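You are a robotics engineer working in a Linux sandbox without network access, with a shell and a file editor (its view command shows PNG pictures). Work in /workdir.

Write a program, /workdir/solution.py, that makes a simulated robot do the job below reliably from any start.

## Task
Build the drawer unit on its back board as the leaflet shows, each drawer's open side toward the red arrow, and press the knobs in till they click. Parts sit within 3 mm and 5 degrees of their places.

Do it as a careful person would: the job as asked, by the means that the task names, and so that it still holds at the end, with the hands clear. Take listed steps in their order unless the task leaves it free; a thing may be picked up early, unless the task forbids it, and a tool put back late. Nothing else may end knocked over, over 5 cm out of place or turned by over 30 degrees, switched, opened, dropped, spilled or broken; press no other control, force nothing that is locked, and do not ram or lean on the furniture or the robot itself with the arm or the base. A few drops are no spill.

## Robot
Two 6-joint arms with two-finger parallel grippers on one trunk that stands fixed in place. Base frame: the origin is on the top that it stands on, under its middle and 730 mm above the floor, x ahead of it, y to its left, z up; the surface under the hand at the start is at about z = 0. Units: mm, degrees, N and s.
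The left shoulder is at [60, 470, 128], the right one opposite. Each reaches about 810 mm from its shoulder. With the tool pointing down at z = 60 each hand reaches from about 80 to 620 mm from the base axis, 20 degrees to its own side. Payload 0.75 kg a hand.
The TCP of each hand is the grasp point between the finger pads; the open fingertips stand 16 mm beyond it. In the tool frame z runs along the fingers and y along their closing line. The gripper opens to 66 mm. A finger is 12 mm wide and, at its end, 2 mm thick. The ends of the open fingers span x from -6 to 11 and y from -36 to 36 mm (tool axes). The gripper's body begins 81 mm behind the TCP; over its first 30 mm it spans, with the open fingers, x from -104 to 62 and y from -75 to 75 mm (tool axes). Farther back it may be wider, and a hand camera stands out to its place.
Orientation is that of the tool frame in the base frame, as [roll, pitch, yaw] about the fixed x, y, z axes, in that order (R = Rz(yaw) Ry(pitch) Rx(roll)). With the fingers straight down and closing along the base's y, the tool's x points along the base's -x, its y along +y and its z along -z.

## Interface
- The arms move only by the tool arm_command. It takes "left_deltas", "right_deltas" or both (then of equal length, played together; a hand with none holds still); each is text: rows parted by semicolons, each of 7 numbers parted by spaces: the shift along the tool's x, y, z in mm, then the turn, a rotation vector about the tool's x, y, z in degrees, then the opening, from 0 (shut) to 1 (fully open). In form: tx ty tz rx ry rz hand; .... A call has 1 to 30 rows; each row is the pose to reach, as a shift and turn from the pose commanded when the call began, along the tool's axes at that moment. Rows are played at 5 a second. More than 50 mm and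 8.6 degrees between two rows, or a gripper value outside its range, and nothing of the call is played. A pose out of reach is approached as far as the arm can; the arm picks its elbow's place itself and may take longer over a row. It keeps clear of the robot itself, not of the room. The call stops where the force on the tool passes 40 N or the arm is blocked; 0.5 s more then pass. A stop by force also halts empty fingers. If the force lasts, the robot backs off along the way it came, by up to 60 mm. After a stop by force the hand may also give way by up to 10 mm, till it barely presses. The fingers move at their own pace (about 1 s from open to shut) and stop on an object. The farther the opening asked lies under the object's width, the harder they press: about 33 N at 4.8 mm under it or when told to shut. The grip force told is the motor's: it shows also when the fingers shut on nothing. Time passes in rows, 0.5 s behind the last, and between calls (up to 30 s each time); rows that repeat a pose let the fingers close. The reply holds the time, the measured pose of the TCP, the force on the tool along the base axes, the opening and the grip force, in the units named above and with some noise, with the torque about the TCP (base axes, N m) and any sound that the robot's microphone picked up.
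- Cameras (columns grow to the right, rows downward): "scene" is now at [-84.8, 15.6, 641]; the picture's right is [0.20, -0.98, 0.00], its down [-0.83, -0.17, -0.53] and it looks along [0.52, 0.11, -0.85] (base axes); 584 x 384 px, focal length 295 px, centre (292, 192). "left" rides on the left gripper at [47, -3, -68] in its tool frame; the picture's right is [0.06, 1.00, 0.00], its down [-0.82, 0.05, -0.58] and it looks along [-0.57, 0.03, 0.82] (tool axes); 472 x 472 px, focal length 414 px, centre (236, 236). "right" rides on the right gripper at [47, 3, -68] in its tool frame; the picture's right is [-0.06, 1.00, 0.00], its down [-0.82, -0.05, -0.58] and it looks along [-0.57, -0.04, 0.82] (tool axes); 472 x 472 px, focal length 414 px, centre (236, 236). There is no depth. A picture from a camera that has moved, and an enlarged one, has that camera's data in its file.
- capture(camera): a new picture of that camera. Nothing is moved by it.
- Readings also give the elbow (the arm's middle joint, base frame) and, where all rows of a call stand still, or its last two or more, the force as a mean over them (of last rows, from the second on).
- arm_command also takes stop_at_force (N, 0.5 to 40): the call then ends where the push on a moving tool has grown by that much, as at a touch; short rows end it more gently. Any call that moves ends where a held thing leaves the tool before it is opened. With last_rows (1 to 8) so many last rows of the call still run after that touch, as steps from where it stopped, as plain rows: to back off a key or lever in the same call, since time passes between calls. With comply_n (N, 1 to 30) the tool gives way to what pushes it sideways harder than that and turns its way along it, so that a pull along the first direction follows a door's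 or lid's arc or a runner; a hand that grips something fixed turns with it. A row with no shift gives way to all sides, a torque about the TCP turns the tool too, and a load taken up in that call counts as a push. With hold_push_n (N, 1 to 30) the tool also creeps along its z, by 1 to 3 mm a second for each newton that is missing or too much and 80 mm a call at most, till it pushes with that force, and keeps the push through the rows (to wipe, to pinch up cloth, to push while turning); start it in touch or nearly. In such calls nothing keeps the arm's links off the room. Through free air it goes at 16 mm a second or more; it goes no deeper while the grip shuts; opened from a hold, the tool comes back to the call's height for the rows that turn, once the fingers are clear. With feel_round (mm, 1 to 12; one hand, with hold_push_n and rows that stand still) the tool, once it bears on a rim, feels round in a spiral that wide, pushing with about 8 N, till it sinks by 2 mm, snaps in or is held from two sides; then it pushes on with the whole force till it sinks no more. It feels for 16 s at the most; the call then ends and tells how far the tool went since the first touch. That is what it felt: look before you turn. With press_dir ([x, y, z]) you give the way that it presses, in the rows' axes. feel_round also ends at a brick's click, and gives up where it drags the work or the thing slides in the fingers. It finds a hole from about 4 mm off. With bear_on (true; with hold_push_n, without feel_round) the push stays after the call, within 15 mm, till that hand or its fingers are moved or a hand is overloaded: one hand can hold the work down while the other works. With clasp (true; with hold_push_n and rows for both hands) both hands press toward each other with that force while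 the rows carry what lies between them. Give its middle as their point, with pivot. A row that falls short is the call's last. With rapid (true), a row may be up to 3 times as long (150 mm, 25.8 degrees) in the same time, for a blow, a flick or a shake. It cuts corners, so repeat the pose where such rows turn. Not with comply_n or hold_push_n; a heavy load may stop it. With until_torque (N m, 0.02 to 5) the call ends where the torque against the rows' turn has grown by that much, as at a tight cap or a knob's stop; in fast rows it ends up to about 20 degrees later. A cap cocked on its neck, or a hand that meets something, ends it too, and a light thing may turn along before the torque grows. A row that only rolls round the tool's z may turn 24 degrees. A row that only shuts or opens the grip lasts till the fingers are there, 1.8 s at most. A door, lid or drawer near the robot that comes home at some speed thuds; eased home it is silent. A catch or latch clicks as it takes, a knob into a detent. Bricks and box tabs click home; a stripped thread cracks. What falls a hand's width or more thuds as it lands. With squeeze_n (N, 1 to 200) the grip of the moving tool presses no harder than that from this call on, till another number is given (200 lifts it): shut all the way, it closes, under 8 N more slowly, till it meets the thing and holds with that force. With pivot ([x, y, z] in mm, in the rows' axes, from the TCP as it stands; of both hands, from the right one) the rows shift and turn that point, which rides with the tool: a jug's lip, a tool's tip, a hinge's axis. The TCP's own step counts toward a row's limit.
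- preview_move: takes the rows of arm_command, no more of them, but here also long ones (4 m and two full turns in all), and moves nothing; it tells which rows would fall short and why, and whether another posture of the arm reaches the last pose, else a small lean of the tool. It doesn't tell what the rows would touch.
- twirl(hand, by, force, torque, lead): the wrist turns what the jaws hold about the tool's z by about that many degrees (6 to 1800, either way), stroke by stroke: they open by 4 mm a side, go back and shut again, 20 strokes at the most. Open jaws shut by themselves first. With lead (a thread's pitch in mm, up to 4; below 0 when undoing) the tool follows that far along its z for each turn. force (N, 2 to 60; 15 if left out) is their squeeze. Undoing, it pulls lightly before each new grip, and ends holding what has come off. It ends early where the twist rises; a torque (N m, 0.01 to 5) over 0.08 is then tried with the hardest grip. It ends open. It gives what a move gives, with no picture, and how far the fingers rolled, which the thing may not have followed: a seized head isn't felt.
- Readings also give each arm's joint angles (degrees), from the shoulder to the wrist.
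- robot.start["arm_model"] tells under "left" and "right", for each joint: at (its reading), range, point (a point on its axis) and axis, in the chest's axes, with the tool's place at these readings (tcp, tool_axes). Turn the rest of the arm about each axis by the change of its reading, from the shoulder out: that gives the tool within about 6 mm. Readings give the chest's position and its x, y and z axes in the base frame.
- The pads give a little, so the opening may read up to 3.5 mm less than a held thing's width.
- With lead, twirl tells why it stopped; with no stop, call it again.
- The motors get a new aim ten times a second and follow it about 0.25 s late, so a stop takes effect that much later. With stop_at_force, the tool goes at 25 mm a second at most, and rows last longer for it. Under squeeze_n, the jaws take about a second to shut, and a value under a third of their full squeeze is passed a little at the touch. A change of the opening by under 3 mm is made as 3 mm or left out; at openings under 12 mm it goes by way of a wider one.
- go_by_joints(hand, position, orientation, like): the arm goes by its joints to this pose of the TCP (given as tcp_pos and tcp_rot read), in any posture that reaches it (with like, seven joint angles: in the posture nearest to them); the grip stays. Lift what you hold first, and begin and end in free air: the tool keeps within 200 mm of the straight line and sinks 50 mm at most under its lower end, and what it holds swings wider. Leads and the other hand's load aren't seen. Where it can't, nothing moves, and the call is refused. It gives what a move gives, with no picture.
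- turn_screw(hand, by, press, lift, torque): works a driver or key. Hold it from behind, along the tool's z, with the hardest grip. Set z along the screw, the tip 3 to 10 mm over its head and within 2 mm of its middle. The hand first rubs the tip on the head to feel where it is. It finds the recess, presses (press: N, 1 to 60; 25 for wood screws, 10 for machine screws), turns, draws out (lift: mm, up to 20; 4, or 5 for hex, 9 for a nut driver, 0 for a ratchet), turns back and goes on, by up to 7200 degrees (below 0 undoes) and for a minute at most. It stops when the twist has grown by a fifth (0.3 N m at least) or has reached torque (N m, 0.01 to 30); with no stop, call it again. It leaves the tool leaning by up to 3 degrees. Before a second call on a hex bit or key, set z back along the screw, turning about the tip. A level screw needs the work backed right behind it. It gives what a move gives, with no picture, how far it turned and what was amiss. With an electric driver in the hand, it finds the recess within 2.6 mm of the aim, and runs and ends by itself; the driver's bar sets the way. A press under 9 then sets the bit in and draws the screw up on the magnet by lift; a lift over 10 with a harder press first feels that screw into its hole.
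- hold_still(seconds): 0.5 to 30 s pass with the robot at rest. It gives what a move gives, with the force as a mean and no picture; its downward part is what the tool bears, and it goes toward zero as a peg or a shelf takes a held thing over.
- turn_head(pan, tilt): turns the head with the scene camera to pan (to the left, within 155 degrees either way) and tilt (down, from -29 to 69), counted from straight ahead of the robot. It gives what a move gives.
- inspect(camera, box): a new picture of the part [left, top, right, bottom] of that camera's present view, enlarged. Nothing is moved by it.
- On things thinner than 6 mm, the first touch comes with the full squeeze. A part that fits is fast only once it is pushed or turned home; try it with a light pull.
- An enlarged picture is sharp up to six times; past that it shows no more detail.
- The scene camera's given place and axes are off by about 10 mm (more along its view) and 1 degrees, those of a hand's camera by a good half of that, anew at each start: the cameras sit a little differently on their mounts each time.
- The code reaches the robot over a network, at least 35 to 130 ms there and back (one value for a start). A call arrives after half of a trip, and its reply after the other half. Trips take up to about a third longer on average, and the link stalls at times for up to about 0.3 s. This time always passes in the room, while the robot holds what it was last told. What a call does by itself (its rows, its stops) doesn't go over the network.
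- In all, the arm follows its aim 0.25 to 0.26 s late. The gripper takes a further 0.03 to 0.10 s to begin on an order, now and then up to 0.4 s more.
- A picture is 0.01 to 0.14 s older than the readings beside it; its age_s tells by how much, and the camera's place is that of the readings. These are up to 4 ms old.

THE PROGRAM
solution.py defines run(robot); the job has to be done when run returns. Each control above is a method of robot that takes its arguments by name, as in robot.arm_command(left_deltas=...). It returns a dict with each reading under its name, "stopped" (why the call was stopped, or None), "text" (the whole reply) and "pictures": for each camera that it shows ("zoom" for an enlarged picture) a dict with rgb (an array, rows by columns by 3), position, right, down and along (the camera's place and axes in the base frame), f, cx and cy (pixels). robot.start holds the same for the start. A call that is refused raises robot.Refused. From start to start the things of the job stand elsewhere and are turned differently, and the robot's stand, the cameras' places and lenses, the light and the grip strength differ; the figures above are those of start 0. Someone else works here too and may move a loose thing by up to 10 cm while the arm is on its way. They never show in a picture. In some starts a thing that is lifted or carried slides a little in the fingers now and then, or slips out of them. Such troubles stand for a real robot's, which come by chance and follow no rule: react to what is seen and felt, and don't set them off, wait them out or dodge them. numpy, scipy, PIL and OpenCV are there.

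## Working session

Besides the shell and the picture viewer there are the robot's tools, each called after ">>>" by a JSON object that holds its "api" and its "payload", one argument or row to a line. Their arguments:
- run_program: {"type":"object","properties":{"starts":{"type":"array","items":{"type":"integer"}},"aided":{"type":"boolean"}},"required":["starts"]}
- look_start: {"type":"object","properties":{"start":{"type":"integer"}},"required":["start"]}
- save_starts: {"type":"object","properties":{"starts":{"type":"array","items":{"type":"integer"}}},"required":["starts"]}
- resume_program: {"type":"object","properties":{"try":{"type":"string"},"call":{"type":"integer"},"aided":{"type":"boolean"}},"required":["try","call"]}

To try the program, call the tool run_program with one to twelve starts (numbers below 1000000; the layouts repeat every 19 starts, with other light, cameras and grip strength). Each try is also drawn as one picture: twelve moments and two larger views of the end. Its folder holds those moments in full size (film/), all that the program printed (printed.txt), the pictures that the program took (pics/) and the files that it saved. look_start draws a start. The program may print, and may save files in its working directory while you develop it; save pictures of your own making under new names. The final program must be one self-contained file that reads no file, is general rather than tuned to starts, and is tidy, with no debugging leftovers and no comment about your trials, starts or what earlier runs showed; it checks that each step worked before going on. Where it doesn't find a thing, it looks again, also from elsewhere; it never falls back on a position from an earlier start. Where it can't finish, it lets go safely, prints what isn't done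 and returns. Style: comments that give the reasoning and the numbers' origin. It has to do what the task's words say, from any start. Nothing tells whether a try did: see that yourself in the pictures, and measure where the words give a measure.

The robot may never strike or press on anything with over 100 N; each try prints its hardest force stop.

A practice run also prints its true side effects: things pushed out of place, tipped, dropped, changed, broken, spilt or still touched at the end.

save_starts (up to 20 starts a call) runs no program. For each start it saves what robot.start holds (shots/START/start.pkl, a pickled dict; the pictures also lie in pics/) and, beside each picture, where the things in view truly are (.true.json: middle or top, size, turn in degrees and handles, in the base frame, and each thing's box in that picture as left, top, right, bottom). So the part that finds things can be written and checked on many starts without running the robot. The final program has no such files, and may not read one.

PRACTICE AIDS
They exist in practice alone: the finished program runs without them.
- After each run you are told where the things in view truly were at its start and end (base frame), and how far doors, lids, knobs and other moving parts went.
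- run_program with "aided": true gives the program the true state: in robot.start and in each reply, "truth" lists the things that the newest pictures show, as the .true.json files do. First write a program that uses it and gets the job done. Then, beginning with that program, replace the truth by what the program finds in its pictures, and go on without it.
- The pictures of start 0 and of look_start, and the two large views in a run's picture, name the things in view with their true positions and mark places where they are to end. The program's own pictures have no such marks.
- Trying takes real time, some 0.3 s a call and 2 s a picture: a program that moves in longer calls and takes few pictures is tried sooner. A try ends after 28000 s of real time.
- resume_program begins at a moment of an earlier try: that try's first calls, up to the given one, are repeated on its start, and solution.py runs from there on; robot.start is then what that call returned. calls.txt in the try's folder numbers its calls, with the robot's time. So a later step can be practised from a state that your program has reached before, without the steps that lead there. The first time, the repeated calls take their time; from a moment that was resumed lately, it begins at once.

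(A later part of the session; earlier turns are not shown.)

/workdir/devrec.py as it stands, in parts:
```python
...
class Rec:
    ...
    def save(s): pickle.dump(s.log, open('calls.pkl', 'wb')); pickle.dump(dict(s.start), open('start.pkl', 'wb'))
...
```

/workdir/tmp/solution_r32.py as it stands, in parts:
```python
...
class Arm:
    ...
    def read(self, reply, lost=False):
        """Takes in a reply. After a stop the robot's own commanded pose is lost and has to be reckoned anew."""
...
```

>>> {"api": "run_program", "payload": {
  "starts": [78,79,81,85,88,92,93,76,80,83,86,90]
}}

```text
start 78: the program ran to its end; ended at 1409 s after 710 calls; force stops 0; side effects: none; picture: runs/032_start78/film.png
truly, at the start (base frame, mm): grooved back board middle [252.0, 99.0, 9.0], turned -87.0 degrees; short divider middle [207.0, 335.0, 46.0], turned -90.0 degrees; short divider middle [248.0, 335.0, 46.0], turned -90.0 degrees; long divider middle [289.0, 335.0, 46.0], turned -90.0 degrees; cross board middle [330.0, 335.0, 50.0], turned -90.0 degrees; cross board middle [371.0, 335.0, 50.0], turned -90.0 degrees; side board middle [412.0, 335.0, 50.0], turned -90.0 degrees; side board middle [453.0, 335.0, 50.0], turned -90.0 degrees; pale drawer middle [121.0, -76.0, 44.0], turned 32.0 degrees; dark drawer middle [212.0, -161.0, 44.0], turned -76.0 degrees; pale drawer middle [335.0, -203.0, 44.0], turned -83.0 degrees; dark drawer middle [318.0, -109.0, 44.0], turned -90.0 degrees; pale drawer middle [420.0, 6.0, 44.0], turned -89.0 degrees; dark drawer middle [420.0, -92.0, 44.0], turned -115.0 degrees; brass knob middle [210.0, -265.0, 23.0], turned 90.0 degrees; brass knob middle [207.0, -336.0, 9.0], turned -4.0 degrees
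truly, at the end (base frame, mm): grooved back board middle [253.0, 99.0, 9.0], turned -86.0 degrees; short divider middle [238.0, 130.0, 56.0], turned 4.0 degrees; short divider middle [243.0, 66.0, 56.0], turned 4.0 degrees; long divider middle [241.0, 98.0, 56.0], turned -86.0 degrees; cross board middle [297.0, 101.0, 52.0], turned 94.0 degrees; cross board middle [183.0, 93.0, 52.0], turned -86.0 degrees; side board middle [234.0, 197.0, 52.0], turned -176.0 degrees; side board middle [247.0, -1.0, 52.0], turned 4.0 degrees; pale drawer middle [218.0, 32.0, 62.0], turned -86.0 degrees; dark drawer middle [272.0, 36.0, 62.0], turned -86.0 degrees; pale drawer middle [209.0, 159.0, 62.0], turned -86.0 degrees; dark drawer middle [263.0, 164.0, 62.0], turned -86.0 degrees; pale drawer middle [267.0, 100.0, 62.0], turned -86.0 degrees; dark drawer middle [214.0, 96.0, 62.0], turned -86.0 degrees; brass knob middle [258.0, 163.0, 112.0], turned -29.0 degrees; brass knob middle [209.0, 96.0, 112.0], turned -82.0 degrees
Trouble, with 12 of 19 parts in: the drawer can't be brought to its place.
Trouble, with 12 of 19 parts in: the drawer can't be brought to its place.
The drawer unit is built.

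start 79: the program ran to its end; ended at 1421 s after 771 calls; force stops 0; side effects: none; picture: runs/032_start79/film.png
truly, at the start (base frame, mm): grooved back board middle [317.0, 131.0, 9.0], turned -76.0 degrees; short divider middle [207.0, 385.0, 46.0], turned -90.0 degrees; short divider middle [248.0, 385.0, 46.0], turned -90.0 degrees; long divider middle [289.0, 385.0, 46.0], turned -90.0 degrees; cross board middle [330.0, 385.0, 50.0], turned -90.0 degrees; cross board middle [371.0, 385.0, 50.0], turned -90.0 degrees; side board middle [412.0, 385.0, 50.0], turned -90.0 degrees; side board middle [453.0, 385.0, 50.0], turned -90.0 degrees; pale drawer middle [111.0, 35.0, 44.0], turned -71.0 degrees; dark drawer middle [98.0, -83.0, 44.0], turned 20.0 degrees; pale drawer middle [232.0, -109.0, 44.0], turned -104.0 degrees; dark drawer middle [332.0, -86.0, 44.0], turned -108.0 degrees; pale drawer middle [420.0, -55.0, 44.0], turned -96.0 degrees; dark drawer middle [420.0, -152.0, 44.0], turned -98.0 degrees; brass knob middle [210.0, -215.0, 23.0], turned 90.0 degrees; brass knob middle [161.0, -257.0, 9.0], turned -119.0 degrees
truly, at the end (base frame, mm): grooved back board middle [317.0, 134.0, 9.0], turned -75.0 degrees; short divider middle [296.0, 162.0, 56.0], turned 15.0 degrees; short divider middle [314.0, 100.0, 56.0], turned 15.0 degrees; cross board middle [360.0, 146.0, 52.0], turned 105.0 degrees; cross board middle [250.0, 116.0, 52.0], turned -75.0 degrees; side board middle [279.0, 226.0, 52.0], turned -165.0 degrees; side board middle [331.0, 35.0, 52.0], turned 15.0 degrees; pale drawer middle [296.0, 62.0, 62.0], turned -74.0 degrees; dark drawer middle [279.0, 124.0, 62.0], turned -75.0 degrees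; pale drawer middle [332.0, 138.0, 62.0], turned -74.0 degrees; dark drawer middle [315.0, 199.0, 62.0], turned -75.0 degrees; pale drawer middle [263.0, 185.0, 62.0], turned -75.0 degrees; dark drawer middle [348.0, 76.0, 62.0], turned -75.0 degrees; brass knob middle [310.0, 198.0, 112.0], turned 76.0 degrees; brass knob middle [343.0, 75.0, 112.0], turned -83.0 degrees; brass knob middle [258.0, 184.0, 112.0], turned -19.0 degrees
Trouble, with 8 of 19 parts in: a drawer isn't where it was.
The drawer unit is built.

start 81: the program ran to its end; ended at 1380 s after 758 calls; force stops 0; side effects: none; picture: runs/032_start81/film.png
truly, at the start (base frame, mm): grooved back board middle [207.0, 114.0, 9.0], turned -1.0 degrees; short divider middle [207.0, 385.0, 46.0], turned -90.0 degrees; short divider middle [248.0, 385.0, 46.0], turned -90.0 degrees; long divider middle [289.0, 385.0, 46.0], turned -90.0 degrees; cross board middle [330.0, 385.0, 50.0], turned -90.0 degrees; cross board middle [371.0, 385.0, 50.0], turned -90.0 degrees; side board middle [412.0, 385.0, 50.0], turned -90.0 degrees; side board middle [453.0, 385.0, 50.0], turned -90.0 degrees; pale drawer middle [229.0, -49.0, 44.0], turned -85.0 degrees; dark drawer middle [125.0, -79.0, 44.0], turned -62.0 degrees; pale drawer middle [291.0, -165.0, 44.0], turned -106.0 degrees; dark drawer middle [380.0, 28.0, 44.0], turned -75.0 degrees; pale drawer middle [480.0, -43.0, 44.0], turned -119.0 degrees; dark drawer middle [361.0, -62.0, 44.0], turned 4.0 degrees; brass knob middle [210.0, -215.0, 23.0], turned 90.0 degrees; brass knob middle [273.0, -297.0, 9.0], turned 46.0 degrees
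truly, at the end (base frame, mm): grooved back board middle [243.0, 139.0, 9.0], turned -24.0 degrees; short divider middle [208.0, 141.0, 56.0], turned 66.0 degrees; short divider middle [267.0, 116.0, 56.0], turned 66.0 degrees; long divider middle [238.0, 128.0, 56.0], turned -24.0 degrees; cross board middle [261.0, 181.0, 52.0], turned 156.0 degrees; cross board middle [215.0, 76.0, 52.0], turned -24.0 degrees; side board middle [147.0, 168.0, 52.0], turned -114.0 degrees; side board middle [329.0, 88.0, 52.0], turned 66.0 degrees; pale drawer middle [249.0, 154.0, 62.0], turned -24.0 degrees; dark drawer middle [227.0, 103.0, 62.0], turned -24.0 degrees; pale drawer middle [168.0, 129.0, 62.0], turned -24.0 degrees; dark drawer middle [190.0, 178.0, 62.0], turned -24.0 degrees; pale drawer middle [285.0, 77.0, 62.0], turned -24.0 degrees; dark drawer middle [307.0, 128.0, 62.0], turned -24.0 degrees; brass knob middle [305.0, 123.0, 112.0], turned -54.0 degrees; brass knob middle [283.0, 73.0, 112.0], turned -94.0 degrees
The drawer unit is built.

start 85: the program ran to its end; ended at 1408 s after 720 calls; force stops 0; side effects: none; picture: runs/032_start85/film.png
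truly, at the start (base frame, mm): grooved back board middle [273.0, 118.0, 9.0], turned -174.0 degrees; short divider middle [207.0, 385.0, 46.0], turned -90.0 degrees; short divider middle [248.0, 385.0, 46.0], turned -90.0 degrees; long divider middle [289.0, 385.0, 46.0], turned -90.0 degrees; cross board middle [330.0, 385.0, 50.0], turned -90.0 degrees; cross board middle [371.0, 385.0, 50.0], turned -90.0 degrees; side board middle [412.0, 385.0, 50.0], turned -90.0 degrees; side board middle [453.0, 385.0, 50.0], turned -90.0 degrees; pale drawer middle [239.0, -60.0, 44.0], turned -90.0 degrees; dark drawer middle [169.0, -149.0, 44.0], turned -71.0 degrees; pale drawer middle [264.0, -169.0, 44.0], turned -95.0 degrees; dark drawer middle [317.0, -82.0, 44.0], turned -65.0 degrees; pale drawer middle [401.0, -60.0, 44.0], turned 97.0 degrees; dark drawer middle [418.0, -151.0, 44.0], turned -92.0 degrees; brass knob middle [210.0, -215.0, 23.0], turned 90.0 degrees; brass knob middle [230.0, -298.0, 9.0], turned 16.0 degrees
truly, at the end (base frame, mm): grooved back board middle [273.0, 121.0, 9.0], turned -174.0 degrees; short divider middle [303.0, 137.0, 56.0], turned -84.0 degrees; short divider middle [240.0, 130.0, 56.0], turned -84.0 degrees; long divider middle [271.0, 133.0, 56.0], turned -174.0 degrees; cross board middle [278.0, 76.0, 52.0], turned 6.0 degrees; cross board middle [265.0, 190.0, 52.0], turned -174.0 degrees; side board middle [370.0, 144.0, 52.0], turned 96.0 degrees; side board middle [172.0, 122.0, 52.0], turned -83.0 degrees; pale drawer middle [274.0, 107.0, 62.0], turned -173.0 degrees; dark drawer middle [210.0, 99.0, 62.0], turned -174.0 degrees; pale drawer middle [205.0, 153.0, 62.0], turned -173.0 degrees; dark drawer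 middle [338.0, 113.0, 62.0], turned -173.0 degrees; pale drawer middle [332.0, 168.0, 62.0], turned -174.0 degrees; dark drawer middle [269.0, 161.0, 62.0], turned -173.0 degrees; brass knob middle [210.0, 104.0, 112.0], turned -24.0 degrees; brass knob middle [205.0, 158.0, 112.0], turned -69.0 degrees
Trouble, with 11 of 19 parts in: a drawer isn't where it was.
The drawer unit is built.

start 88: the program ran to its end; ended at 1341 s after 703 calls; force stops 0; side effects: none; picture: runs/032_start88/film.png
truly, at the start (base frame, mm): grooved back board middle [270.0, 236.0, 9.0], turned 149.0 degrees; short divider middle [207.0, 485.0, 46.0], turned -90.0 degrees; short divider middle [248.0, 485.0, 46.0], turned -90.0 degrees; long divider middle [289.0, 485.0, 46.0], turned -90.0 degrees; cross board middle [330.0, 485.0, 50.0], turned -90.0 degrees; cross board middle [371.0, 485.0, 50.0], turned -90.0 degrees; side board middle [412.0, 485.0, 50.0], turned -90.0 degrees; side board middle [453.0, 485.0, 50.0], turned -90.0 degrees; pale drawer middle [30.0, 166.0, 44.0], turned -55.0 degrees; dark drawer middle [151.0, -21.0, 44.0], turned -79.0 degrees; pale drawer middle [304.0, -44.0, 44.0], turned -82.0 degrees; dark drawer middle [274.0, 39.0, 44.0], turned -85.0 degrees; pale drawer middle [389.0, 32.0, 44.0], turned -93.0 degrees; dark drawer middle [399.0, -59.0, 44.0], turned -93.0 degrees; brass knob middle [210.0, -115.0, 23.0], turned 90.0 degrees; brass knob middle [198.0, -206.0, 9.0], turned 109.0 degrees
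truly, at the end (base frame, mm): grooved back board middle [266.0, 237.0, 9.0], turned 150.0 degrees; short divider middle [300.0, 232.0, 56.0], turned -121.0 degrees; short divider middle [245.0, 264.0, 56.0], turned -120.0 degrees; long divider middle [272.0, 248.0, 56.0], turned 150.0 degrees; cross board middle [243.0, 199.0, 52.0], turned -31.0 degrees; cross board middle [301.0, 297.0, 52.0], turned 150.0 degrees; side board middle [358.0, 198.0, 52.0], turned 60.0 degrees; side board middle [187.0, 298.0, 52.0], turned -120.0 degrees; pale drawer middle [230.0, 303.0, 62.0], turned 150.0 degrees; dark drawer middle [285.0, 271.0, 62.0], turned 149.0 degrees; pale drawer middle [341.0, 238.0, 62.0], turned 149.0 degrees; dark drawer middle [313.0, 192.0, 62.0], turned 149.0 degrees; pale drawer middle [259.0, 225.0, 62.0], turned 150.0 degrees; dark drawer middle [203.0, 257.0, 62.0], turned 149.0 degrees; brass knob middle [316.0, 196.0, 112.0], turned 94.0 degrees; brass knob middle [344.0, 243.0, 112.0], turned -98.0 degrees
The drawer unit is built.

start 92: the program ran to its end; ended at 1631 s after 763 calls; force stops 0; side effects: none; picture: runs/032_start92/film.png
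truly, at the start (base frame, mm): grooved back board middle [311.0, 40.0, 9.0], turned -87.0 degrees; short divider middle [207.0, 285.0, 46.0], turned -90.0 degrees; short divider middle [248.0, 285.0, 46.0], turned -90.0 degrees; long divider middle [289.0, 285.0, 46.0], turned -90.0 degrees; cross board middle [330.0, 285.0, 50.0], turned -90.0 degrees; cross board middle [371.0, 285.0, 50.0], turned -90.0 degrees; side board middle [412.0, 285.0, 50.0], turned -90.0 degrees; side board middle [453.0, 285.0, 50.0], turned -90.0 degrees; pale drawer middle [136.0, -147.0, 44.0], turned -117.0 degrees; dark drawer middle [240.0, -246.0, 44.0], turned -89.0 degrees; pale drawer middle [321.0, -264.0, 44.0], turned -79.0 degrees; dark drawer middle [327.0, -134.0, 44.0], turned -65.0 degrees; pale drawer middle [446.0, -140.0, 44.0], turned -90.0 degrees; dark drawer middle [521.0, -228.0, 44.0], turned 180.0 degrees; brass knob middle [210.0, -315.0, 23.0], turned 90.0 degrees; brass knob middle [169.0, -365.0, 9.0], turned 123.0 degrees
truly, at the end (base frame, mm): grooved back board middle [282.0, 45.0, 9.0], turned -93.0 degrees; short divider middle [267.0, 13.0, 56.0], turned 177.0 degrees; short divider middle [271.0, 77.0, 56.0], turned -3.0 degrees; long divider middle [269.0, 45.0, 56.0], turned 87.0 degrees; cross board middle [326.0, 42.0, 52.0], turned 87.0 degrees; cross board middle [212.0, 48.0, 52.0], turned -93.0 degrees; side board middle [263.0, -54.0, 52.0], turned -3.0 degrees; side board middle [274.0, 144.0, 52.0], turned 177.0 degrees; pale drawer middle [238.0, -17.0, 62.0], turned -93.0 degrees; dark drawer middle [242.0, 46.0, 62.0], turned -93.0 degrees; pale drawer middle [296.0, 43.0, 62.0], turned -93.0 degrees; dark drawer middle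 [292.0, -21.0, 62.0], turned -93.0 degrees; pale drawer middle [245.0, 111.0, 62.0], turned -93.0 degrees; dark drawer middle [299.0, 107.0, 62.0], turned -93.0 degrees; brass knob middle [294.0, 107.0, 112.0], turned -33.0 degrees; brass knob middle [233.0, -17.0, 112.0], turned -33.0 degrees
The drawer unit is built.

start 93: the program ran to its end; ended at 1527 s after 772 calls; force stops 0; side effects: none; picture: runs/032_start93/film.png
truly, at the start (base frame, mm): grooved back board middle [345.0, 156.0, 9.0], turned -90.0 degrees; short divider middle [207.0, 385.0, 46.0], turned -90.0 degrees; short divider middle [248.0, 385.0, 46.0], turned -90.0 degrees; long divider middle [289.0, 385.0, 46.0], turned -90.0 degrees; cross board middle [330.0, 385.0, 50.0], turned -90.0 degrees; cross board middle [371.0, 385.0, 50.0], turned -90.0 degrees; side board middle [412.0, 385.0, 50.0], turned -90.0 degrees; side board middle [453.0, 385.0, 50.0], turned -90.0 degrees; pale drawer middle [142.0, -3.0, 44.0], turned -58.0 degrees; dark drawer middle [153.0, -123.0, 44.0], turned -68.0 degrees; pale drawer middle [284.0, -143.0, 44.0], turned -104.0 degrees; dark drawer middle [304.0, -49.0, 44.0], turned -69.0 degrees; pale drawer middle [412.0, -59.0, 44.0], turned -103.0 degrees; dark drawer middle [473.0, -142.0, 44.0], turned -91.0 degrees; brass knob middle [210.0, -215.0, 23.0], turned 90.0 degrees; brass knob middle [148.0, -289.0, 9.0], turned -173.0 degrees
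truly, at the end (base frame, mm): grooved back board middle [345.0, 159.0, 9.0], turned -90.0 degrees; short divider middle [333.0, 192.0, 56.0], turned 0.0 degrees; short divider middle [333.0, 128.0, 56.0], turned 0.0 degrees; long divider middle [333.0, 160.0, 56.0], turned -90.0 degrees; cross board middle [390.0, 160.0, 52.0], turned 90.0 degrees; cross board middle [275.0, 160.0, 52.0], turned -90.0 degrees; side board middle [333.0, 259.0, 52.0], turned 180.0 degrees; side board middle [332.0, 60.0, 52.0], turned 0.0 degrees; pale drawer middle [305.0, 96.0, 62.0], turned -91.0 degrees; dark drawer middle [306.0, 160.0, 62.0], turned -91.0 degrees; pale drawer middle [306.0, 224.0, 62.0], turned -90.0 degrees; dark drawer middle [360.0, 224.0, 62.0], turned -90.0 degrees; pale drawer middle [359.0, 160.0, 62.0], turned -90.0 degrees; dark drawer middle [359.0, 96.0, 62.0], turned -90.0 degrees; brass knob middle [355.0, 224.0, 112.0], turned 61.0 degrees; brass knob middle [354.0, 96.0, 112.0], turned -80.0 degrees
Trouble, with 16 of 19 parts in: the left arm has no free way.
The drawer unit is built.

start 76: the program ran to its end; ended at 1540 s after 775 calls; force stops 0; side effects: none; picture: runs/032_start76/film.png
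truly, at the start (base frame, mm): grooved back board middle [241.0, 149.0, 9.0], turned -15.0 degrees; short divider middle [207.0, 385.0, 46.0], turned -90.0 degrees; short divider middle [248.0, 385.0, 46.0], turned -90.0 degrees; long divider middle [289.0, 385.0, 46.0], turned -90.0 degrees; cross board middle [330.0, 385.0, 50.0], turned -90.0 degrees; cross board middle [371.0, 385.0, 50.0], turned -90.0 degrees; side board middle [412.0, 385.0, 50.0], turned -90.0 degrees; side board middle [453.0, 385.0, 50.0], turned -90.0 degrees; pale drawer middle [155.0, -26.0, 44.0], turned -102.0 degrees; dark drawer middle [170.0, -136.0, 44.0], turned -119.0 degrees; pale drawer middle [301.0, -169.0, 44.0], turned -86.0 degrees; dark drawer middle [274.0, -24.0, 44.0], turned -114.0 degrees; pale drawer middle [434.0, 46.0, 44.0], turned -83.0 degrees; dark drawer middle [424.0, -52.0, 44.0], turned -55.0 degrees; brass knob middle [210.0, -215.0, 23.0], turned 90.0 degrees; brass knob middle [220.0, -264.0, 9.0], turned 30.0 degrees
truly, at the end (base frame, mm): grooved back board middle [246.0, 141.0, 9.0], turned -14.0 degrees; short divider middle [213.0, 136.0, 56.0], turned 76.0 degrees; short divider middle [274.0, 121.0, 56.0], turned 76.0 degrees; long divider middle [244.0, 128.0, 56.0], turned -14.0 degrees; cross board middle [257.0, 184.0, 52.0], turned 166.0 degrees; cross board middle [229.0, 73.0, 52.0], turned -14.0 degrees; side board middle [148.0, 153.0, 52.0], turned -104.0 degrees; side board middle [339.0, 104.0, 52.0], turned 76.0 degrees; pale drawer middle [175.0, 117.0, 62.0], turned -14.0 degrees; dark drawer middle [312.0, 139.0, 62.0], turned -14.0 degrees; pale drawer middle [299.0, 86.0, 62.0], turned -14.0 degrees; dark drawer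 middle [188.0, 170.0, 62.0], turned -14.0 degrees; pale drawer middle [250.0, 155.0, 62.0], turned -14.0 degrees; dark drawer middle [237.0, 102.0, 62.0], turned -14.0 degrees; brass knob middle [174.0, 113.0, 112.0], turned 15.0 degrees; brass knob middle [236.0, 97.0, 112.0], turned -62.0 degrees
Trouble, with 17 of 19 parts in: the knob can't be brought to its place.
Trouble, with 17 of 19 parts in: the knob can't be brought to its place.
Trouble, with 17 of 19 parts in: the knob can't be brought to its place.
Trouble, with 17 of 19 parts in: the knob can't be brought to its place.
Trouble, with 17 of 19 parts in: the knob can't be brought to its place.
Trouble, with 17 of 19 parts in: the knob can't be brought to its place.
The drawer unit is built.

start 80: the program ran to its end; ended at 1556 s after 816 calls; force stops 0; side effects: none; picture: runs/032_start80/film.png
truly, at the start (base frame, mm): grooved back board middle [295.0, 89.0, 9.0], turned -173.0 degrees; short divider middle [207.0, 335.0, 46.0], turned -90.0 degrees; short divider middle [248.0, 335.0, 46.0], turned -90.0 degrees; long divider middle [289.0, 335.0, 46.0], turned -90.0 degrees; cross board middle [330.0, 335.0, 50.0], turned -90.0 degrees; cross board middle [371.0, 335.0, 50.0], turned -90.0 degrees; side board middle [412.0, 335.0, 50.0], turned -90.0 degrees; side board middle [453.0, 335.0, 50.0], turned -90.0 degrees; pale drawer middle [121.0, -80.0, 44.0], turned -117.0 degrees; dark drawer middle [175.0, -204.0, 44.0], turned -93.0 degrees; pale drawer middle [322.0, -219.0, 44.0], turned -85.0 degrees; dark drawer middle [298.0, -89.0, 44.0], turned -64.0 degrees; pale drawer middle [406.0, -75.0, 44.0], turned -94.0 degrees; dark drawer middle [407.0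, -178.0, 44.0], turned -97.0 degrees; brass knob middle [210.0, -265.0, 23.0], turned 90.0 degrees; brass knob middle [152.0, -302.0, 9.0], turned 153.0 degrees
truly, at the end (base frame, mm): grooved back board middle [292.0, 98.0, 9.0], turned -172.0 degrees; short divider middle [322.0, 114.0, 56.0], turned -83.0 degrees; short divider middle [259.0, 106.0, 56.0], turned -83.0 degrees; long divider middle [291.0, 110.0, 56.0], turned -172.0 degrees; cross board middle [298.0, 54.0, 52.0], turned 8.0 degrees; cross board middle [283.0, 167.0, 52.0], turned -172.0 degrees; side board middle [192.0, 97.0, 52.0], turned -82.0 degrees; side board middle [388.0, 123.0, 52.0], turned 98.0 degrees; pale drawer middle [224.0, 128.0, 62.0], turned -172.0 degrees; dark drawer middle [230.0, 74.0, 62.0], turned -172.0 degrees; pale drawer middle [350.0, 145.0, 62.0], turned -173.0 degrees; dark drawer middle [357.0, 92.0, 62.0], turned -172.0 degrees; pale drawer middle [294.0, 83.0, 62.0], turned -172.0 degrees; dark drawer middle [287.0, 137.0, 62.0], turned -172.0 degrees; brass knob middle [356.0, 97.0, 112.0], turned -143.0 degrees; brass knob middle [286.0, 142.0, 112.0], turned -119.0 degrees
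The drawer unit is built.

start 83: the program ran to its end; ended at 1594 s after 872 calls; force stops 0; side effects: none; picture: runs/032_start83/film.png
truly, at the start (base frame, mm): grooved back board middle [318.0, 129.0, 9.0], turned -93.0 degrees; short divider middle [207.0, 385.0, 46.0], turned -90.0 degrees; short divider middle [248.0, 385.0, 46.0], turned -90.0 degrees; long divider middle [289.0, 385.0, 46.0], turned -90.0 degrees; cross board middle [330.0, 385.0, 50.0], turned -90.0 degrees; cross board middle [371.0, 385.0, 50.0], turned -90.0 degrees; side board middle [412.0, 385.0, 50.0], turned -90.0 degrees; side board middle [453.0, 385.0, 50.0], turned -90.0 degrees; pale drawer middle [168.0, 64.0, 44.0], turned -94.0 degrees; dark drawer middle [176.0, -92.0, 44.0], turned -109.0 degrees; pale drawer middle [335.0, -156.0, 44.0], turned 59.0 degrees; dark drawer middle [269.0, -58.0, 44.0], turned -113.0 degrees; pale drawer middle [375.0, -53.0, 44.0], turned -105.0 degrees; dark drawer middle [469.0, -147.0, 44.0], turned -92.0 degrees; brass knob middle [210.0, -215.0, 23.0], turned 90.0 degrees; brass knob middle [215.0, -290.0, 9.0], turned -114.0 degrees
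truly, at the end (base frame, mm): grooved back board middle [314.0, 130.0, 9.0], turned -92.0 degrees; short divider middle [303.0, 163.0, 56.0], turned -2.0 degrees; short divider middle [301.0, 100.0, 56.0], turned -2.0 degrees; long divider middle [302.0, 131.0, 56.0], turned -92.0 degrees; cross board middle [359.0, 129.0, 52.0], turned 88.0 degrees; cross board middle [244.0, 133.0, 52.0], turned -92.0 degrees; side board middle [305.0, 230.0, 52.0], turned 178.0 degrees; side board middle [297.0, 32.0, 52.0], turned -2.0 degrees; pale drawer middle [329.0, 130.0, 62.0], turned -92.0 degrees; dark drawer middle [327.0, 66.0, 62.0], turned -92.0 degrees; pale drawer middle [272.0, 68.0, 62.0], turned -92.0 degrees; dark drawer middle [331.0, 194.0, 62.0], turned -92.0 degrees; pale drawer middle [276.0, 196.0, 62.0], turned -92.0 degrees; dark drawer middle [275.0, 132.0, 62.0], turned -92.0 degrees; brass knob middle [326.0, 194.0, 112.0], turned 34.0 degrees; brass knob middle [322.0, 66.0, 112.0], turned -81.0 degrees
The drawer unit is built.

start 86: the program ran to its end; ended at 1454 s after 729 calls; force stops 0; side effects: none; picture: runs/032_start86/film.png
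truly, at the start (base frame, mm): grooved back board middle [222.0, 91.0, 9.0], turned -12.0 degrees; short divider middle [207.0, 335.0, 46.0], turned -90.0 degrees; short divider middle [248.0, 335.0, 46.0], turned -90.0 degrees; long divider middle [289.0, 335.0, 46.0], turned -90.0 degrees; cross board middle [330.0, 335.0, 50.0], turned -90.0 degrees; cross board middle [371.0, 335.0, 50.0], turned -90.0 degrees; side board middle [412.0, 335.0, 50.0], turned -90.0 degrees; side board middle [453.0, 335.0, 50.0], turned -90.0 degrees; pale drawer middle [160.0, -81.0, 44.0], turned -83.0 degrees; dark drawer middle [139.0, -199.0, 44.0], turned -103.0 degrees; pale drawer middle [226.0, -191.0, 44.0], turned -59.0 degrees; dark drawer middle [291.0, -96.0, 44.0], turned -120.0 degrees; pale drawer middle [395.0, -81.0, 44.0], turned -81.0 degrees; dark drawer middle [415.0, -179.0, 44.0], turned -99.0 degrees; brass knob middle [210.0, -265.0, 23.0], turned 90.0 degrees; brass knob middle [219.0, -306.0, 9.0], turned 46.0 degrees
truly, at the end (base frame, mm): grooved back board middle [258.0, 90.0, 9.0], turned -27.0 degrees; short divider middle [223.0, 94.0, 56.0], turned 63.0 degrees; short divider middle [280.0, 64.0, 56.0], turned 63.0 degrees; long divider middle [252.0, 79.0, 56.0], turned -27.0 degrees; cross board middle [278.0, 130.0, 52.0], turned 153.0 degrees; cross board middle [226.0, 28.0, 52.0], turned -27.0 degrees; side board middle [340.0, 33.0, 52.0], turned 63.0 degrees; side board middle [164.0, 124.0, 52.0], turned -117.0 degrees; pale drawer middle [296.0, 26.0, 62.0], turned -27.0 degrees; dark drawer middle [240.0, 55.0, 62.0], turned -27.0 degrees; pale drawer middle [182.0, 85.0, 62.0], turned -27.0 degrees; dark drawer middle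 [321.0, 73.0, 62.0], turned -27.0 degrees; pale drawer middle [263.0, 103.0, 62.0], turned -27.0 degrees; dark drawer middle [207.0, 133.0, 62.0], turned -27.0 degrees; brass knob middle [318.0, 69.0, 112.0], turned -28.0 degrees; brass knob middle [294.0, 22.0, 112.0], turned -90.0 degrees
Trouble, with 18 of 19 parts in: the knob can't be brought to its place.
Trouble, with 18 of 19 parts in: the knob can't be brought to its place.
The drawer unit is built.

start 90: the program ran to its end; ended at 1810 s after 941 calls; force stops 0; side effects: none; picture: runs/032_start90/film.png
truly, at the start (base frame, mm): grooved back board middle [186.0, 56.0, 9.0], turned 3.0 degrees; short divider middle [207.0, 335.0, 46.0], turned -90.0 degrees; short divider middle [248.0, 335.0, 46.0], turned -90.0 degrees; long divider middle [289.0, 335.0, 46.0], turned -90.0 degrees; cross board middle [330.0, 335.0, 50.0], turned -90.0 degrees; cross board middle [371.0, 335.0, 50.0], turned -90.0 degrees; side board middle [412.0, 335.0, 50.0], turned -90.0 degrees; side board middle [453.0, 335.0, 50.0], turned -90.0 degrees; pale drawer middle [215.0, -117.0, 44.0], turned -87.0 degrees; dark drawer middle [211.0, -207.0, 44.0], turned -84.0 degrees; pale drawer middle [307.0, -183.0, 44.0], turned -91.0 degrees; dark drawer middle [293.0, -100.0, 44.0], turned -73.0 degrees; pale drawer middle [383.0, -39.0, 44.0], turned -117.0 degrees; dark drawer middle [375.0, -175.0, 44.0], turned -89.0 degrees; brass knob middle [174.0, -281.0, 9.0], turned -132.0 degrees; brass knob middle [168.0, -322.0, 9.0], turned -7.0 degrees
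truly, at the end (base frame, mm): grooved back board middle [264.0, 112.0, 9.0], turned 5.0 degrees; short divider middle [233.0, 97.0, 56.0], turned -85.0 degrees; short divider middle [296.0, 102.0, 56.0], turned -85.0 degrees; long divider middle [265.0, 99.0, 56.0], turned 5.0 degrees; cross board middle [260.0, 156.0, 52.0], turned -175.0 degrees; cross board middle [269.0, 42.0, 52.0], turned 5.0 degrees; side board middle [364.0, 107.0, 52.0], turned 95.0 degrees; side board middle [166.0, 91.0, 52.0], turned -85.0 degrees; pale drawer middle [262.0, 126.0, 62.0], turned 5.0 degrees; dark drawer middle [267.0, 72.0, 62.0], turned 5.0 degrees; pale drawer middle [202.0, 67.0, 62.0], turned 4.0 degrees; dark drawer middle [327.0, 131.0, 62.0], turned 4.0 degrees; pale drawer middle [330.0, 76.0, 62.0], turned 5.0 degrees; dark drawer middle [199.0, 121.0, 62.0], turned 5.0 degrees; brass knob middle [330.0, 71.0, 112.0], turned -72.0 degrees; brass knob middle [267.0, 67.0, 112.0], turned -83.0 degrees
Trouble, with 4 of 19 parts in: a side board doesn't stay upright.
Trouble, with 4 of 19 parts in: a side board doesn't stay upright.
Trouble, with 4 of 19 parts in: a side board doesn't stay upright.
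Trouble, with 17 of 19 parts in: the knob can't be brought to its place.
Trouble, with 17 of 19 parts in: the knob can't be brought to its place.
The drawer unit is built.
```

```bash
cd /workdir && ls runs/032_start76 runs/032_start76/pics | head -30; ls runs/032_start76/pics | tail -8; tail -8 runs/032_start76/calls.txt | cut -c1-200; python3 - <<'EOF'
from PIL import Image, ImageDraw
import glob
S=[78,79,81,85,88,92,93,76,80,83,86,90]
W=Image.new('RGB',(4*400,3*360))
for k,s in enumerate(S):
    f=sorted(glob.glob('/workdir/runs/032_start%d/pics/*zoom*.png'%s),key=lambda p:int(p.split('/')[-1].split('_')[0]))[-1]
    im=Image.open(f).convert('RGB'); im.thumbnail((400,360)); ImageDraw.Draw(im).text((4,4),str(s),fill='yellow')
    W.paste(im,(k%4*400,k//4*360))
W.save('/workdir/tmp/end32.png')
EOF
```

```text
runs/032_start76:
calls.txt
film
film.png
pics
printed.txt
solution.py

runs/032_start76/pics:
000_left.json
000_left.png
000_right.json
000_right.png
000_scene.json
000_scene.png
005_scene.json
005_scene.png
006_zoom.json
006_zoom.png
007_zoom.json
007_zoom.png
008_zoom.json
008_zoom.png
009_zoom.json
009_zoom.png
010_zoom.json
010_zoom.png
011_zoom.json
011_zoom.png
012_zoom.json
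830_right.json
830_right.png
831_zoom.json
831_zoom.png
834_zoom.json
834_zoom.png
835_zoom.json
835_zoom.png
768 1525.5 s arm_command
769 1527.5 s arm_command
770 1527.7 s capture
771 1527.8 s inspect
772 1534.4 s arm_command
773 1539.2 s arm_command
774 1539.4 s inspect
775 1540.2 s inspect
```

View /workdir/tmp/end32.png

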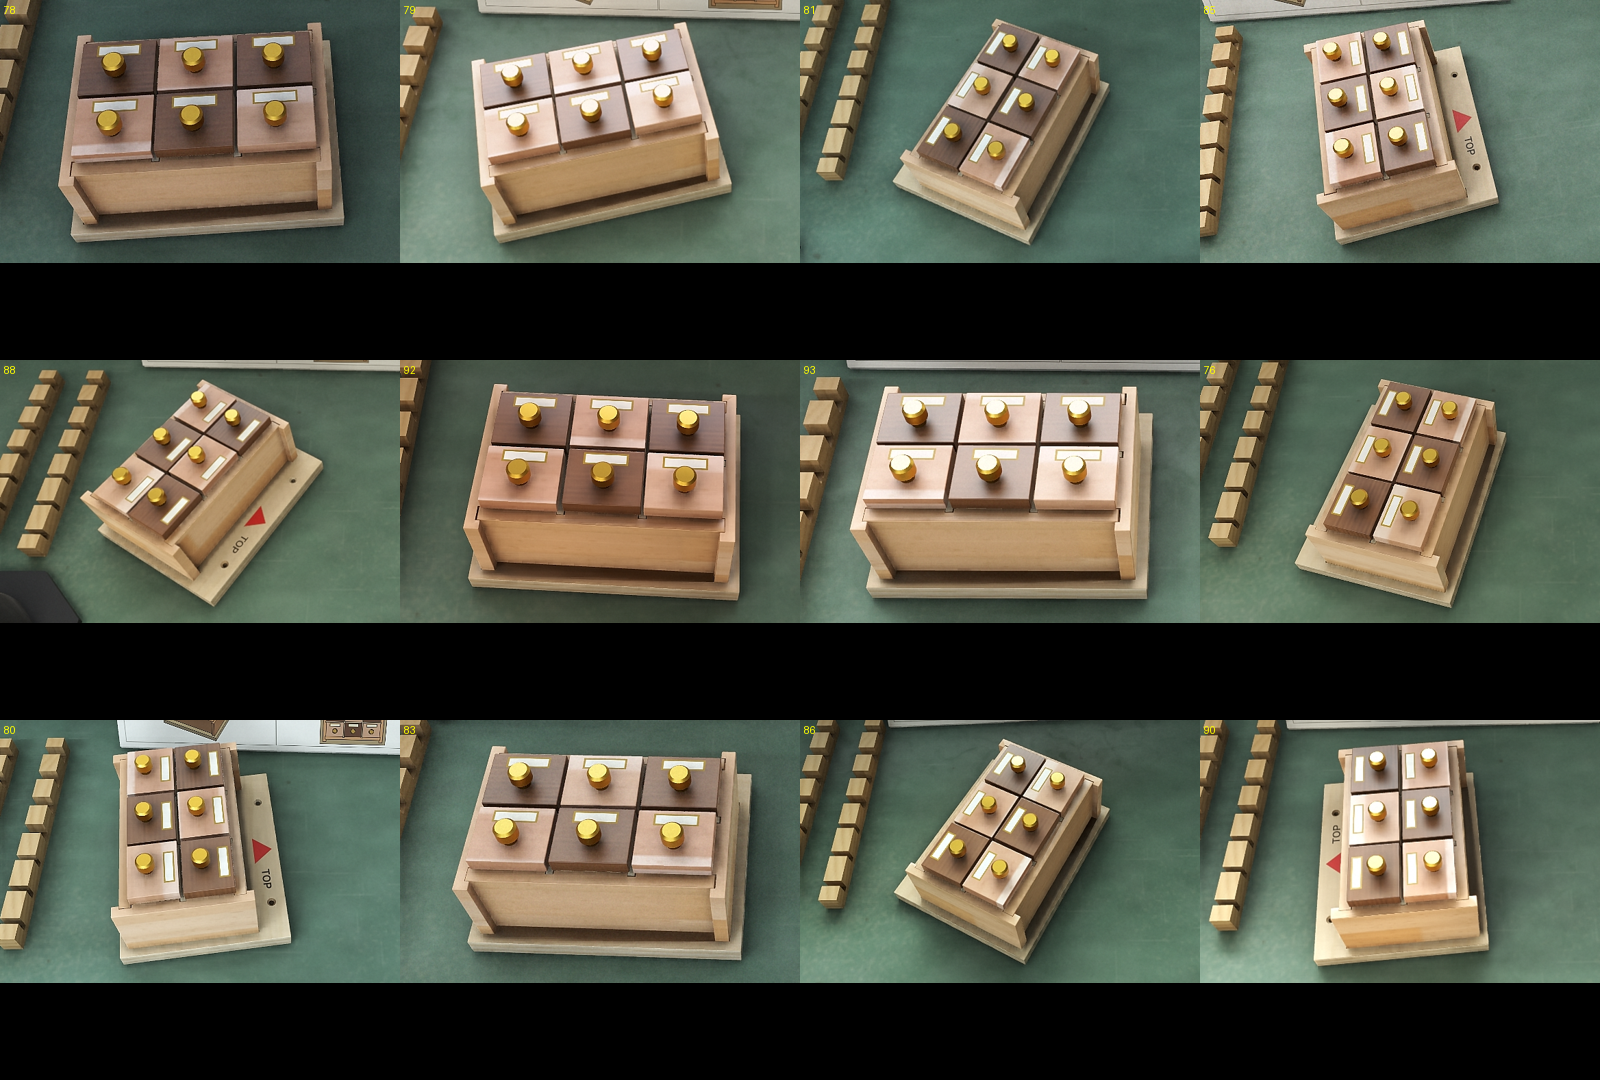

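```bash
cd /workdir && cat > tol.py <<'EOF'
import numpy as np
def check(name,back,rows):
    """rows: (kind,x,y,z,yaw)"""
    bx,by,a=back; c,s=np.cos(np.radians(a)),np.sin(np.radians(a)); worst=(0,''); wa=0; bad=[]
    places={'S':[(x,0,51.5) for x in(99,-99)],'C':[(0,y,51.5) for y in(57,-57)],'L':[(0,0,55.5)],'H':[(x,0,55.5) for x in(32,-32)],
      'd':[(-64,27,62),(64,27,62),(0,-27,62)],'p':[(0,27,62),(-64,-27,62),(64,-27,62)],'K':[(x,y-5,111.5) for x in(-64,0,64) for y in(27,-27)]}
    for k,x,y,z,yaw in rows:
        p=np.array([c*(x-bx)+s*(y-by),-s*(x-bx)+c*(y-by)+12.5,z])
        d=min(np.linalg.norm(p-q) for q in places[k]); worst=max(worst,(round(d,1),k))
        if k!='K':
            m=360 if k in 'dp' else 90; wa=max(wa,abs((yaw-a+m/2)%m-m/2))
    print(name,'worst mm',worst,'worst deg',wa,len(rows))
def P(t):
    out=[]
    for r in t.split(';'):
        k,*v=r.split(); out.append((k,*map(float,v)))
    return out
if __name__=='__main__':
  check(78,(253,99,-86),P("H 238 130 56 4;H 243 66 56 4;L 241 98 56 -86;C 297 101 52 94;C 183 93 52 -86;S 234 197 52 -176;S 247 -1 52 4;p 218 32 62 -86;d 272 36 62 -86;p 209 159 62 -86;d 263 164 62 -86;p 267 100 62 -86;d 214 96 62 -86;K 258 163 112 0;K 209 96 112 0"))
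  check(79,(317,134,-75),P("H 296 162 56 15;H 314 100 56 15;C 360 146 52 105;C 250 116 52 -75;S 279 226 52 -165;S 331 35 52 15;p 296 62 62 -74;d 279 124 62 -75;p 332 138 62 -74;d 315 199 62 -75;p 263 185 62 -75;d 348 76 62 -75;K 310 198 112 0;K 343 75 112 0;K 258 184 112 0"))
  check(81,(243,139,-24),P("H 208 141 56 66;H 267 116 56 66;L 238 128 56 -24;C 261 181 52 156;C 215 76 52 -24;S 147 168 52 -114;S 329 88 52 66;p 249 154 62 -24;d 227 103 62 -24;p 168 129 62 -24;d 190 178 62 -24;p 285 77 62 -24;d 307 128 62 -24;K 305 123 112 0;K 283 73 112 0"))
  check(85,(273,121,-174),P("H 303 137 56 -84;H 240 130 56 -84;L 271 133 56 -174;C 278 76 52 6;C 265 190 52 -174;S 370 144 52 96;S 172 122 52 -83;p 274 107 62 -173;d 210 99 62 -174;p 205 153 62 -173;d 338 113 62 -173;p 332 168 62 -174;d 269 161 62 -173;K 210 104 112 0;K 205 158 112 0"))
  check(88,(266,237,150),P("H 300 232 56 -121;H 245 264 56 -120;L 272 248 56 150;C 243 199 52 -31;C 301 297 52 150;S 358 198 52 60;S 187 298 52 -120;p 230 303 62 150;d 285 271 62 149;p 341 238 62 149;d 313 192 62 149;p 259 225 62 150;d 203 257 62 149;K 316 196 112 0;K 344 243 112 0"))
  check(92,(282,45,-93),P("H 267 13 56 177;H 271 77 56 -3;L 269 45 56 87;C 326 42 52 87;C 212 48 52 -93;S 263 -54 52 -3;S 274 144 52 177;p 238 -17 62 -93;d 242 46 62 -93;p 296 43 62 -93;d 292 -21 62 -93;p 245 111 62 -93;d 299 107 62 -93;K 294 107 112 0;K 233 -17 112 0"))
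  check(93,(345,159,-90),P("H 333 192 56 0;H 333 128 56 0;L 333 160 56 -90;C 390 160 52 90;C 275 160 52 -90;S 333 259 52 180;S 332 60 52 0;p 305 96 62 -91;d 306 160 62 -91;p 306 224 62 -90;d 360 224 62 -90;p 359 160 62 -90;d 359 96 62 -90;K 355 224 112 0;K 354 96 112 0"))
  check(76,(246,141,-14),P("H 213 136 56 76;H 274 121 56 76;L 244 128 56 -14;C 257 184 52 166;C 229 73 52 -14;S 148 153 52 -104;S 339 104 52 76;p 175 117 62 -14;d 312 139 62 -14;p 299 86 62 -14;d 188 170 62 -14;p 250 155 62 -14;d 237 102 62 -14;K 174 113 112 0;K 236 97 112 0"))
  check(80,(292,98,-172),P("H 322 114 56 -83;H 259 106 56 -83;L 291 110 56 -172;C 298 54 52 8;C 283 167 52 -172;S 192 97 52 -82;S 388 123 52 98;p 224 128 62 -172;d 230 74 62 -172;p 350 145 62 -173;d 357 92 62 -172;p 294 83 62 -172;d 287 137 62 -172;K 356 97 112 0;K 286 142 112 0"))
  check(83,(314,130,-92),P("H 303 163 56 -2;H 301 100 56 -2;L 302 131 56 -92;C 359 129 52 88;C 244 133 52 -92;S 305 230 52 178;S 297 32 52 -2;p 329 130 62 -92;d 327 66 62 -92;p 272 68 62 -92;d 331 194 62 -92;p 276 196 62 -92;d 275 132 62 -92;K 326 194 112 0;K 322 66 112 0"))
  check(86,(258,90,-27),P("H 223 94 56 63;H 280 64 56 63;L 252 79 56 -27;C 278 130 52 153;C 226 28 52 -27;S 340 33 52 63;S 164 124 52 -117;p 296 26 62 -27;d 240 55 62 -27;p 182 85 62 -27;d 321 73 62 -27;p 263 103 62 -27;d 207 133 62 -27;K 318 69 112 0;K 294 22 112 0"))
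  check(90,(264,112,5),P("H 233 97 56 -85;H 296 102 56 -85;L 265 99 56 5;C 260 156 52 -175;C 269 42 52 5;S 364 107 52 95;S 166 91 52 -85;p 262 126 62 5;d 267 72 62 5;p 202 67 62 4;d 327 131 62 4;p 330 76 62 5;d 199 121 62 5;K 330 71 112 0;K 267 67 112 0"))
EOF
python3 tol.py
python3 - <<'EOF'
import glob,re,numpy as np
# approach convergence and knob faults in run 031
rows=[]
for f in sorted(glob.glob('/workdir/runs/031_*/notes.txt')+glob.glob('/workdir/runs/027_*/notes.txt')):
    kind=None; cur=[]; 
    L=open(f).read().splitlines()
    for i,l in enumerate(L):
        if l.startswith('plan'): side='l' if "'left'" in l else 'r'
        if l.startswith('insert'): kind=l.split('[')[0][7:].strip(); cur=[]
        if l.startswith('  approach'): cur.append([float(v) for v in re.findall(r'-?\d+\.?\d*',l)])
        if l.startswith('  off') and cur:
            off=[float(v) for v in re.findall(r'-?\d+\.?\d*',l)]
            rows.append((kind,side,len(cur),np.hypot(*cur[-1][:2]),L[i+1].startswith('  FAULT'),off,f[-20:-10],[round(np.hypot(*c[:2]),1) for c in cur])); cur=[]
for k in ('side board','cross board','long divider','short divider','drawer','knob'):
    for conv in (True,False):
        r=[x for x in rows if x[0]==k and (x[3]<1)==conv]
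        print(k,'converged' if conv else 'not',len(r),'faults',sum(x[4] for x in r))
for x in rows:
    if x[0]=='knob' and (x[4] or x[3]>=1): print(x[6],x[1],x[7],x[4],x[5])
EOF
```

```text
78 worst mm (np.float64(1.4), 'C') worst deg 0 15
79 worst mm (np.float64(1.0), 'p') worst deg 1.0 15
81 worst mm (np.float64(1.8), 'p') worst deg 0 15
85 worst mm (np.float64(1.7), 'S') worst deg 1.0 15
88 worst mm (np.float64(1.3), 'd') worst deg 1.0 15
92 worst mm (np.float64(1.7), 'd') worst deg 0 15
93 worst mm (np.float64(1.2), 'S') worst deg 1.0 15
76 worst mm (np.float64(1.4), 'L') worst deg 0 15
80 worst mm (np.float64(1.3), 'S') worst deg 1.0 15
83 worst mm (np.float64(1.7), 'H') worst deg 0 15
86 worst mm (np.float64(1.6), 'p') worst deg 0 15
90 worst mm (np.float64(2.8), 'K') worst deg 1.0 15
side board converged 33 faults 0
side board not 10 faults 3
cross board converged 44 faults 11
cross board not 8 faults 1
long divider converged 17 faults 2
long divider not 8 faults 1
short divider converged 48 faults 8
short divider not 11 faults 1
drawer converged 93 faults 4
drawer not 31 faults 1
knob converged 106 faults 13
knob not 27 faults 7
27_start56 l [np.float64(1.5), np.float64(1.7), np.float64(1.1), np.float64(0.5)] True [0.33, -1.35, 5.8, -0.31, 0.34, -0.03]
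27_start56 l [np.float64(0.9), np.float64(1.8), np.float64(1.7), np.float64(1.0), np.float64(1.4)] False [1.38, -0.45, 0.43, 0.26, -0.09, -0.01]
27_start59 r [np.float64(1.7), np.float64(2.4), np.float64(1.8), np.float64(3.0), np.float64(1.5)] False [-1.41, -0.1, 1.63, 0.19, -0.02, -0.16]
27_start62 r [np.float64(1.0), np.float64(1.0)] True [-1.01, 0.2, 6.29, -0.01, -0.78, -0.12]
27_start66 r [np.float64(0.4), np.float64(1.9), np.float64(1.5), np.float64(1.4), np.float64(1.3)] False [-0.43, -0.93, 2.06, -0.26, 0.43, 0.21]
27_start69 l [np.float64(3.5), np.float64(2.0), np.float64(0.9)] True [-2.74, 1.07, 6.95, 0.21, 0.93, -0.42]
27_start69 l [np.float64(4.0), np.float64(1.5), np.float64(2.0), np.float64(1.4), np.float64(2.3)] False [-0.99, 0.22, 1.8, 0.0, 0.17, -0.01]
27_start69 l [np.float64(2.3), np.float64(1.9), np.float64(1.9), np.float64(1.7), np.float64(2.0)] True [-1.57, 1.81, 7.07, 0.41, 1.7, -0.27]
27_start69 l [np.float64(2.5), np.float64(1.7), np.float64(0.9)] True [-1.29, 0.55, 6.5, -0.19, -0.47, -0.4]
27_start69 l [np.float64(2.1), np.float64(1.4), np.float64(1.0), np.float64(1.9), np.float64(2.2)] False [-0.65, 0.59, 1.77, -0.48, 0.04, -0.33]
27_start69 l [np.float64(2.1), np.float64(1.8), np.float64(1.4), np.float64(0.8)] True [-0.55, -0.87, 5.75, -0.22, 0.31, 0.15]
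27_start73 l [np.float64(1.7), np.float64(2.3), np.float64(2.7), np.float64(3.3), np.float64(2.9)] False [-1.05, 1.72, 1.72, -0.04, 0.63, 0.05]
27_start73 l [np.float64(2.0), np.float64(2.9), np.float64(1.9), np.float64(3.1), np.float64(2.7)] False [-0.47, 1.45, 0.66, -0.38, 0.04, -0.41]
27_start74 r [np.float64(4.8), np.float64(1.8), np.float64(1.2), np.float64(1.4), np.float64(1.1)] False [-0.36, 0.2, 0.89, -0.35, 0.02, -0.26]
31_start64 l [np.float64(0.5), np.float64(2.2), np.float64(2.0), np.float64(1.3), np.float64(2.2)] False [-0.61, -0.22, 0.81, 0.28, 0.49, -0.3]
31_start65 r [np.float64(1.2), np.float64(1.6), np.float64(1.5), np.float64(1.8), np.float64(1.1)] True [-1.95, 0.89, 5.6, 0.02, 1.48, -0.38]
31_start65 r [np.float64(1.6), np.float64(1.9), np.float64(1.0), np.float64(1.7), np.float64(0.5)] True [-1.35, 0.8, 6.07, 0.11, 0.54, -0.08]
31_start67 r [np.float64(0.2), np.float64(0.8)] True [-1.63, 0.34, 5.53, 0.19, -1.28, -0.35]
31_start67 r [np.float64(1.7), np.float64(0.9)] True [-1.78, 1.24, 6.37, -0.27, 0.58, -0.4]
31_start67 r [np.float64(1.5), np.float64(1.6), np.float64(2.0), np.float64(2.7), np.float64(1.3)] False [-0.17, 0.55, 1.08, 0.08, 0.0, -0.31]
31_start70 r [np.float64(2.0), np.float64(2.1), np.float64(3.2), np.float64(2.7), np.float64(1.6)] False [-1.05, 0.02, 0.56, -0.58, 1.25, 0.27]
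31_start70 l [np.float64(0.6), np.float64(1.0), np.float64(2.0), np.float64(1.3), np.float64(1.5)] False [-0.36, -0.73, 1.26, -0.18, -0.14, -0.05]
31_start70 l [np.float64(0.6), np.float64(2.4), np.float64(1.9), np.float64(1.3), np.float64(1.3)] False [-0.33, -1.06, 0.76, -0.21, 0.35, 0.22]
31_start70 r [np.float64(1.8), np.float64(1.1), np.float64(1.4), np.float64(2.6), np.float64(1.4)] False [0.8, -0.7, 0.57, -0.32, -0.53, -0.18]
31_start70 r [np.float64(2.8), np.float64(2.0), np.float64(1.5), np.float64(2.1), np.float64(0.9)] True [-1.17, -1.59, 7.73, 0.06, -0.19, -0.09]
31_start70 r [np.float64(1.4), np.float64(1.4), np.float64(1.9), np.float64(1.3), np.float64(1.0)] True [-0.07, -1.0, 7.8, -0.09, -0.19, -0.15]
31_start71 r [np.float64(1.9), np.float64(1.8), np.float64(1.5), np.float64(1.7), np.float64(1.5)] False [0.04, -0.67, 1.12, -0.28, 0.18, -0.03]
31_start71 r [np.float64(0.7), np.float64(2.5), np.float64(1.5), np.float64(1.4), np.float64(0.3)] True [-0.05, -1.24, 7.84, -0.17, -2.28, 0.17]
31_start72 l [np.float64(1.0), np.float64(1.7), np.float64(1.3), np.float64(1.1), np.float64(1.2)] False [-0.98, -0.5, 1.0, 0.29, 0.58, 0.04]
31_start72 l [np.float64(1.5), np.float64(2.8), np.float64(3.1), np.float64(1.4), np.float64(1.9)] True [-0.68, -2.49, 6.57, -0.71, 0.38, 0.06]
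31_start72 l [np.float64(0.2), np.float64(1.3), np.float64(2.2), np.float64(0.1)] True [-0.55, -2.31, 6.7, -0.74, 0.09, 0.02]
31_start72 l [np.float64(0.6), np.float64(2.6), np.float64(2.7), np.float64(1.9), np.float64(2.2)] False [0.03, -1.3, 1.71, -0.18, -0.39, -0.01]
31_start75 r [np.float64(1.5), np.float64(4.5), np.float64(2.5), np.float64(2.5), np.float64(2.5)] True [-1.82, -0.72, 8.12, -0.21, -1.07, -0.2]
31_start75 l [np.float64(1.3), np.float64(5.2), np.float64(4.5), np.float64(2.2), np.float64(2.4)] True [-1.9, 0.05, 6.48, -0.42, 0.03, 0.39]
31_start75 l [np.float64(1.1), np.float64(4.0), np.float64(2.3), np.float64(2.7), np.float64(3.2)] False [-1.46, 0.46, 1.18, -0.13, 0.15, 0.19]
31_start75 l [np.float64(0.6), np.float64(3.4), np.float64(2.5), np.float64(2.1), np.float64(1.8)] True [-3.49, 1.04, 7.65, 0.02, 0.39, 0.16]
31_start75 l [np.float64(1.9), np.float64(3.4), np.float64(1.8), np.float64(1.7), np.float64(1.2)] False [-0.48, 1.13, 1.34, -0.34, -0.58, 0.06]
31_start75 l [np.float64(0.6), np.float64(3.8), np.float64(3.2), np.float64(2.8), np.float64(2.2)] True [-1.54, -0.68, 6.52, 0.07, -5.49, -0.08]
31_start75 l [np.float64(1.0), np.float64(1.5), np.float64(1.0)] True [-2.44, 0.79, 7.72, -0.03, 1.03, -0.13]
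31_start75 l [np.float64(0.9), np.float64(3.6), np.float64(2.9), np.float64(2.5), np.float64(1.9)] False [-0.83, -0.48, 1.49, 0.34, -1.07, -0.15]
```

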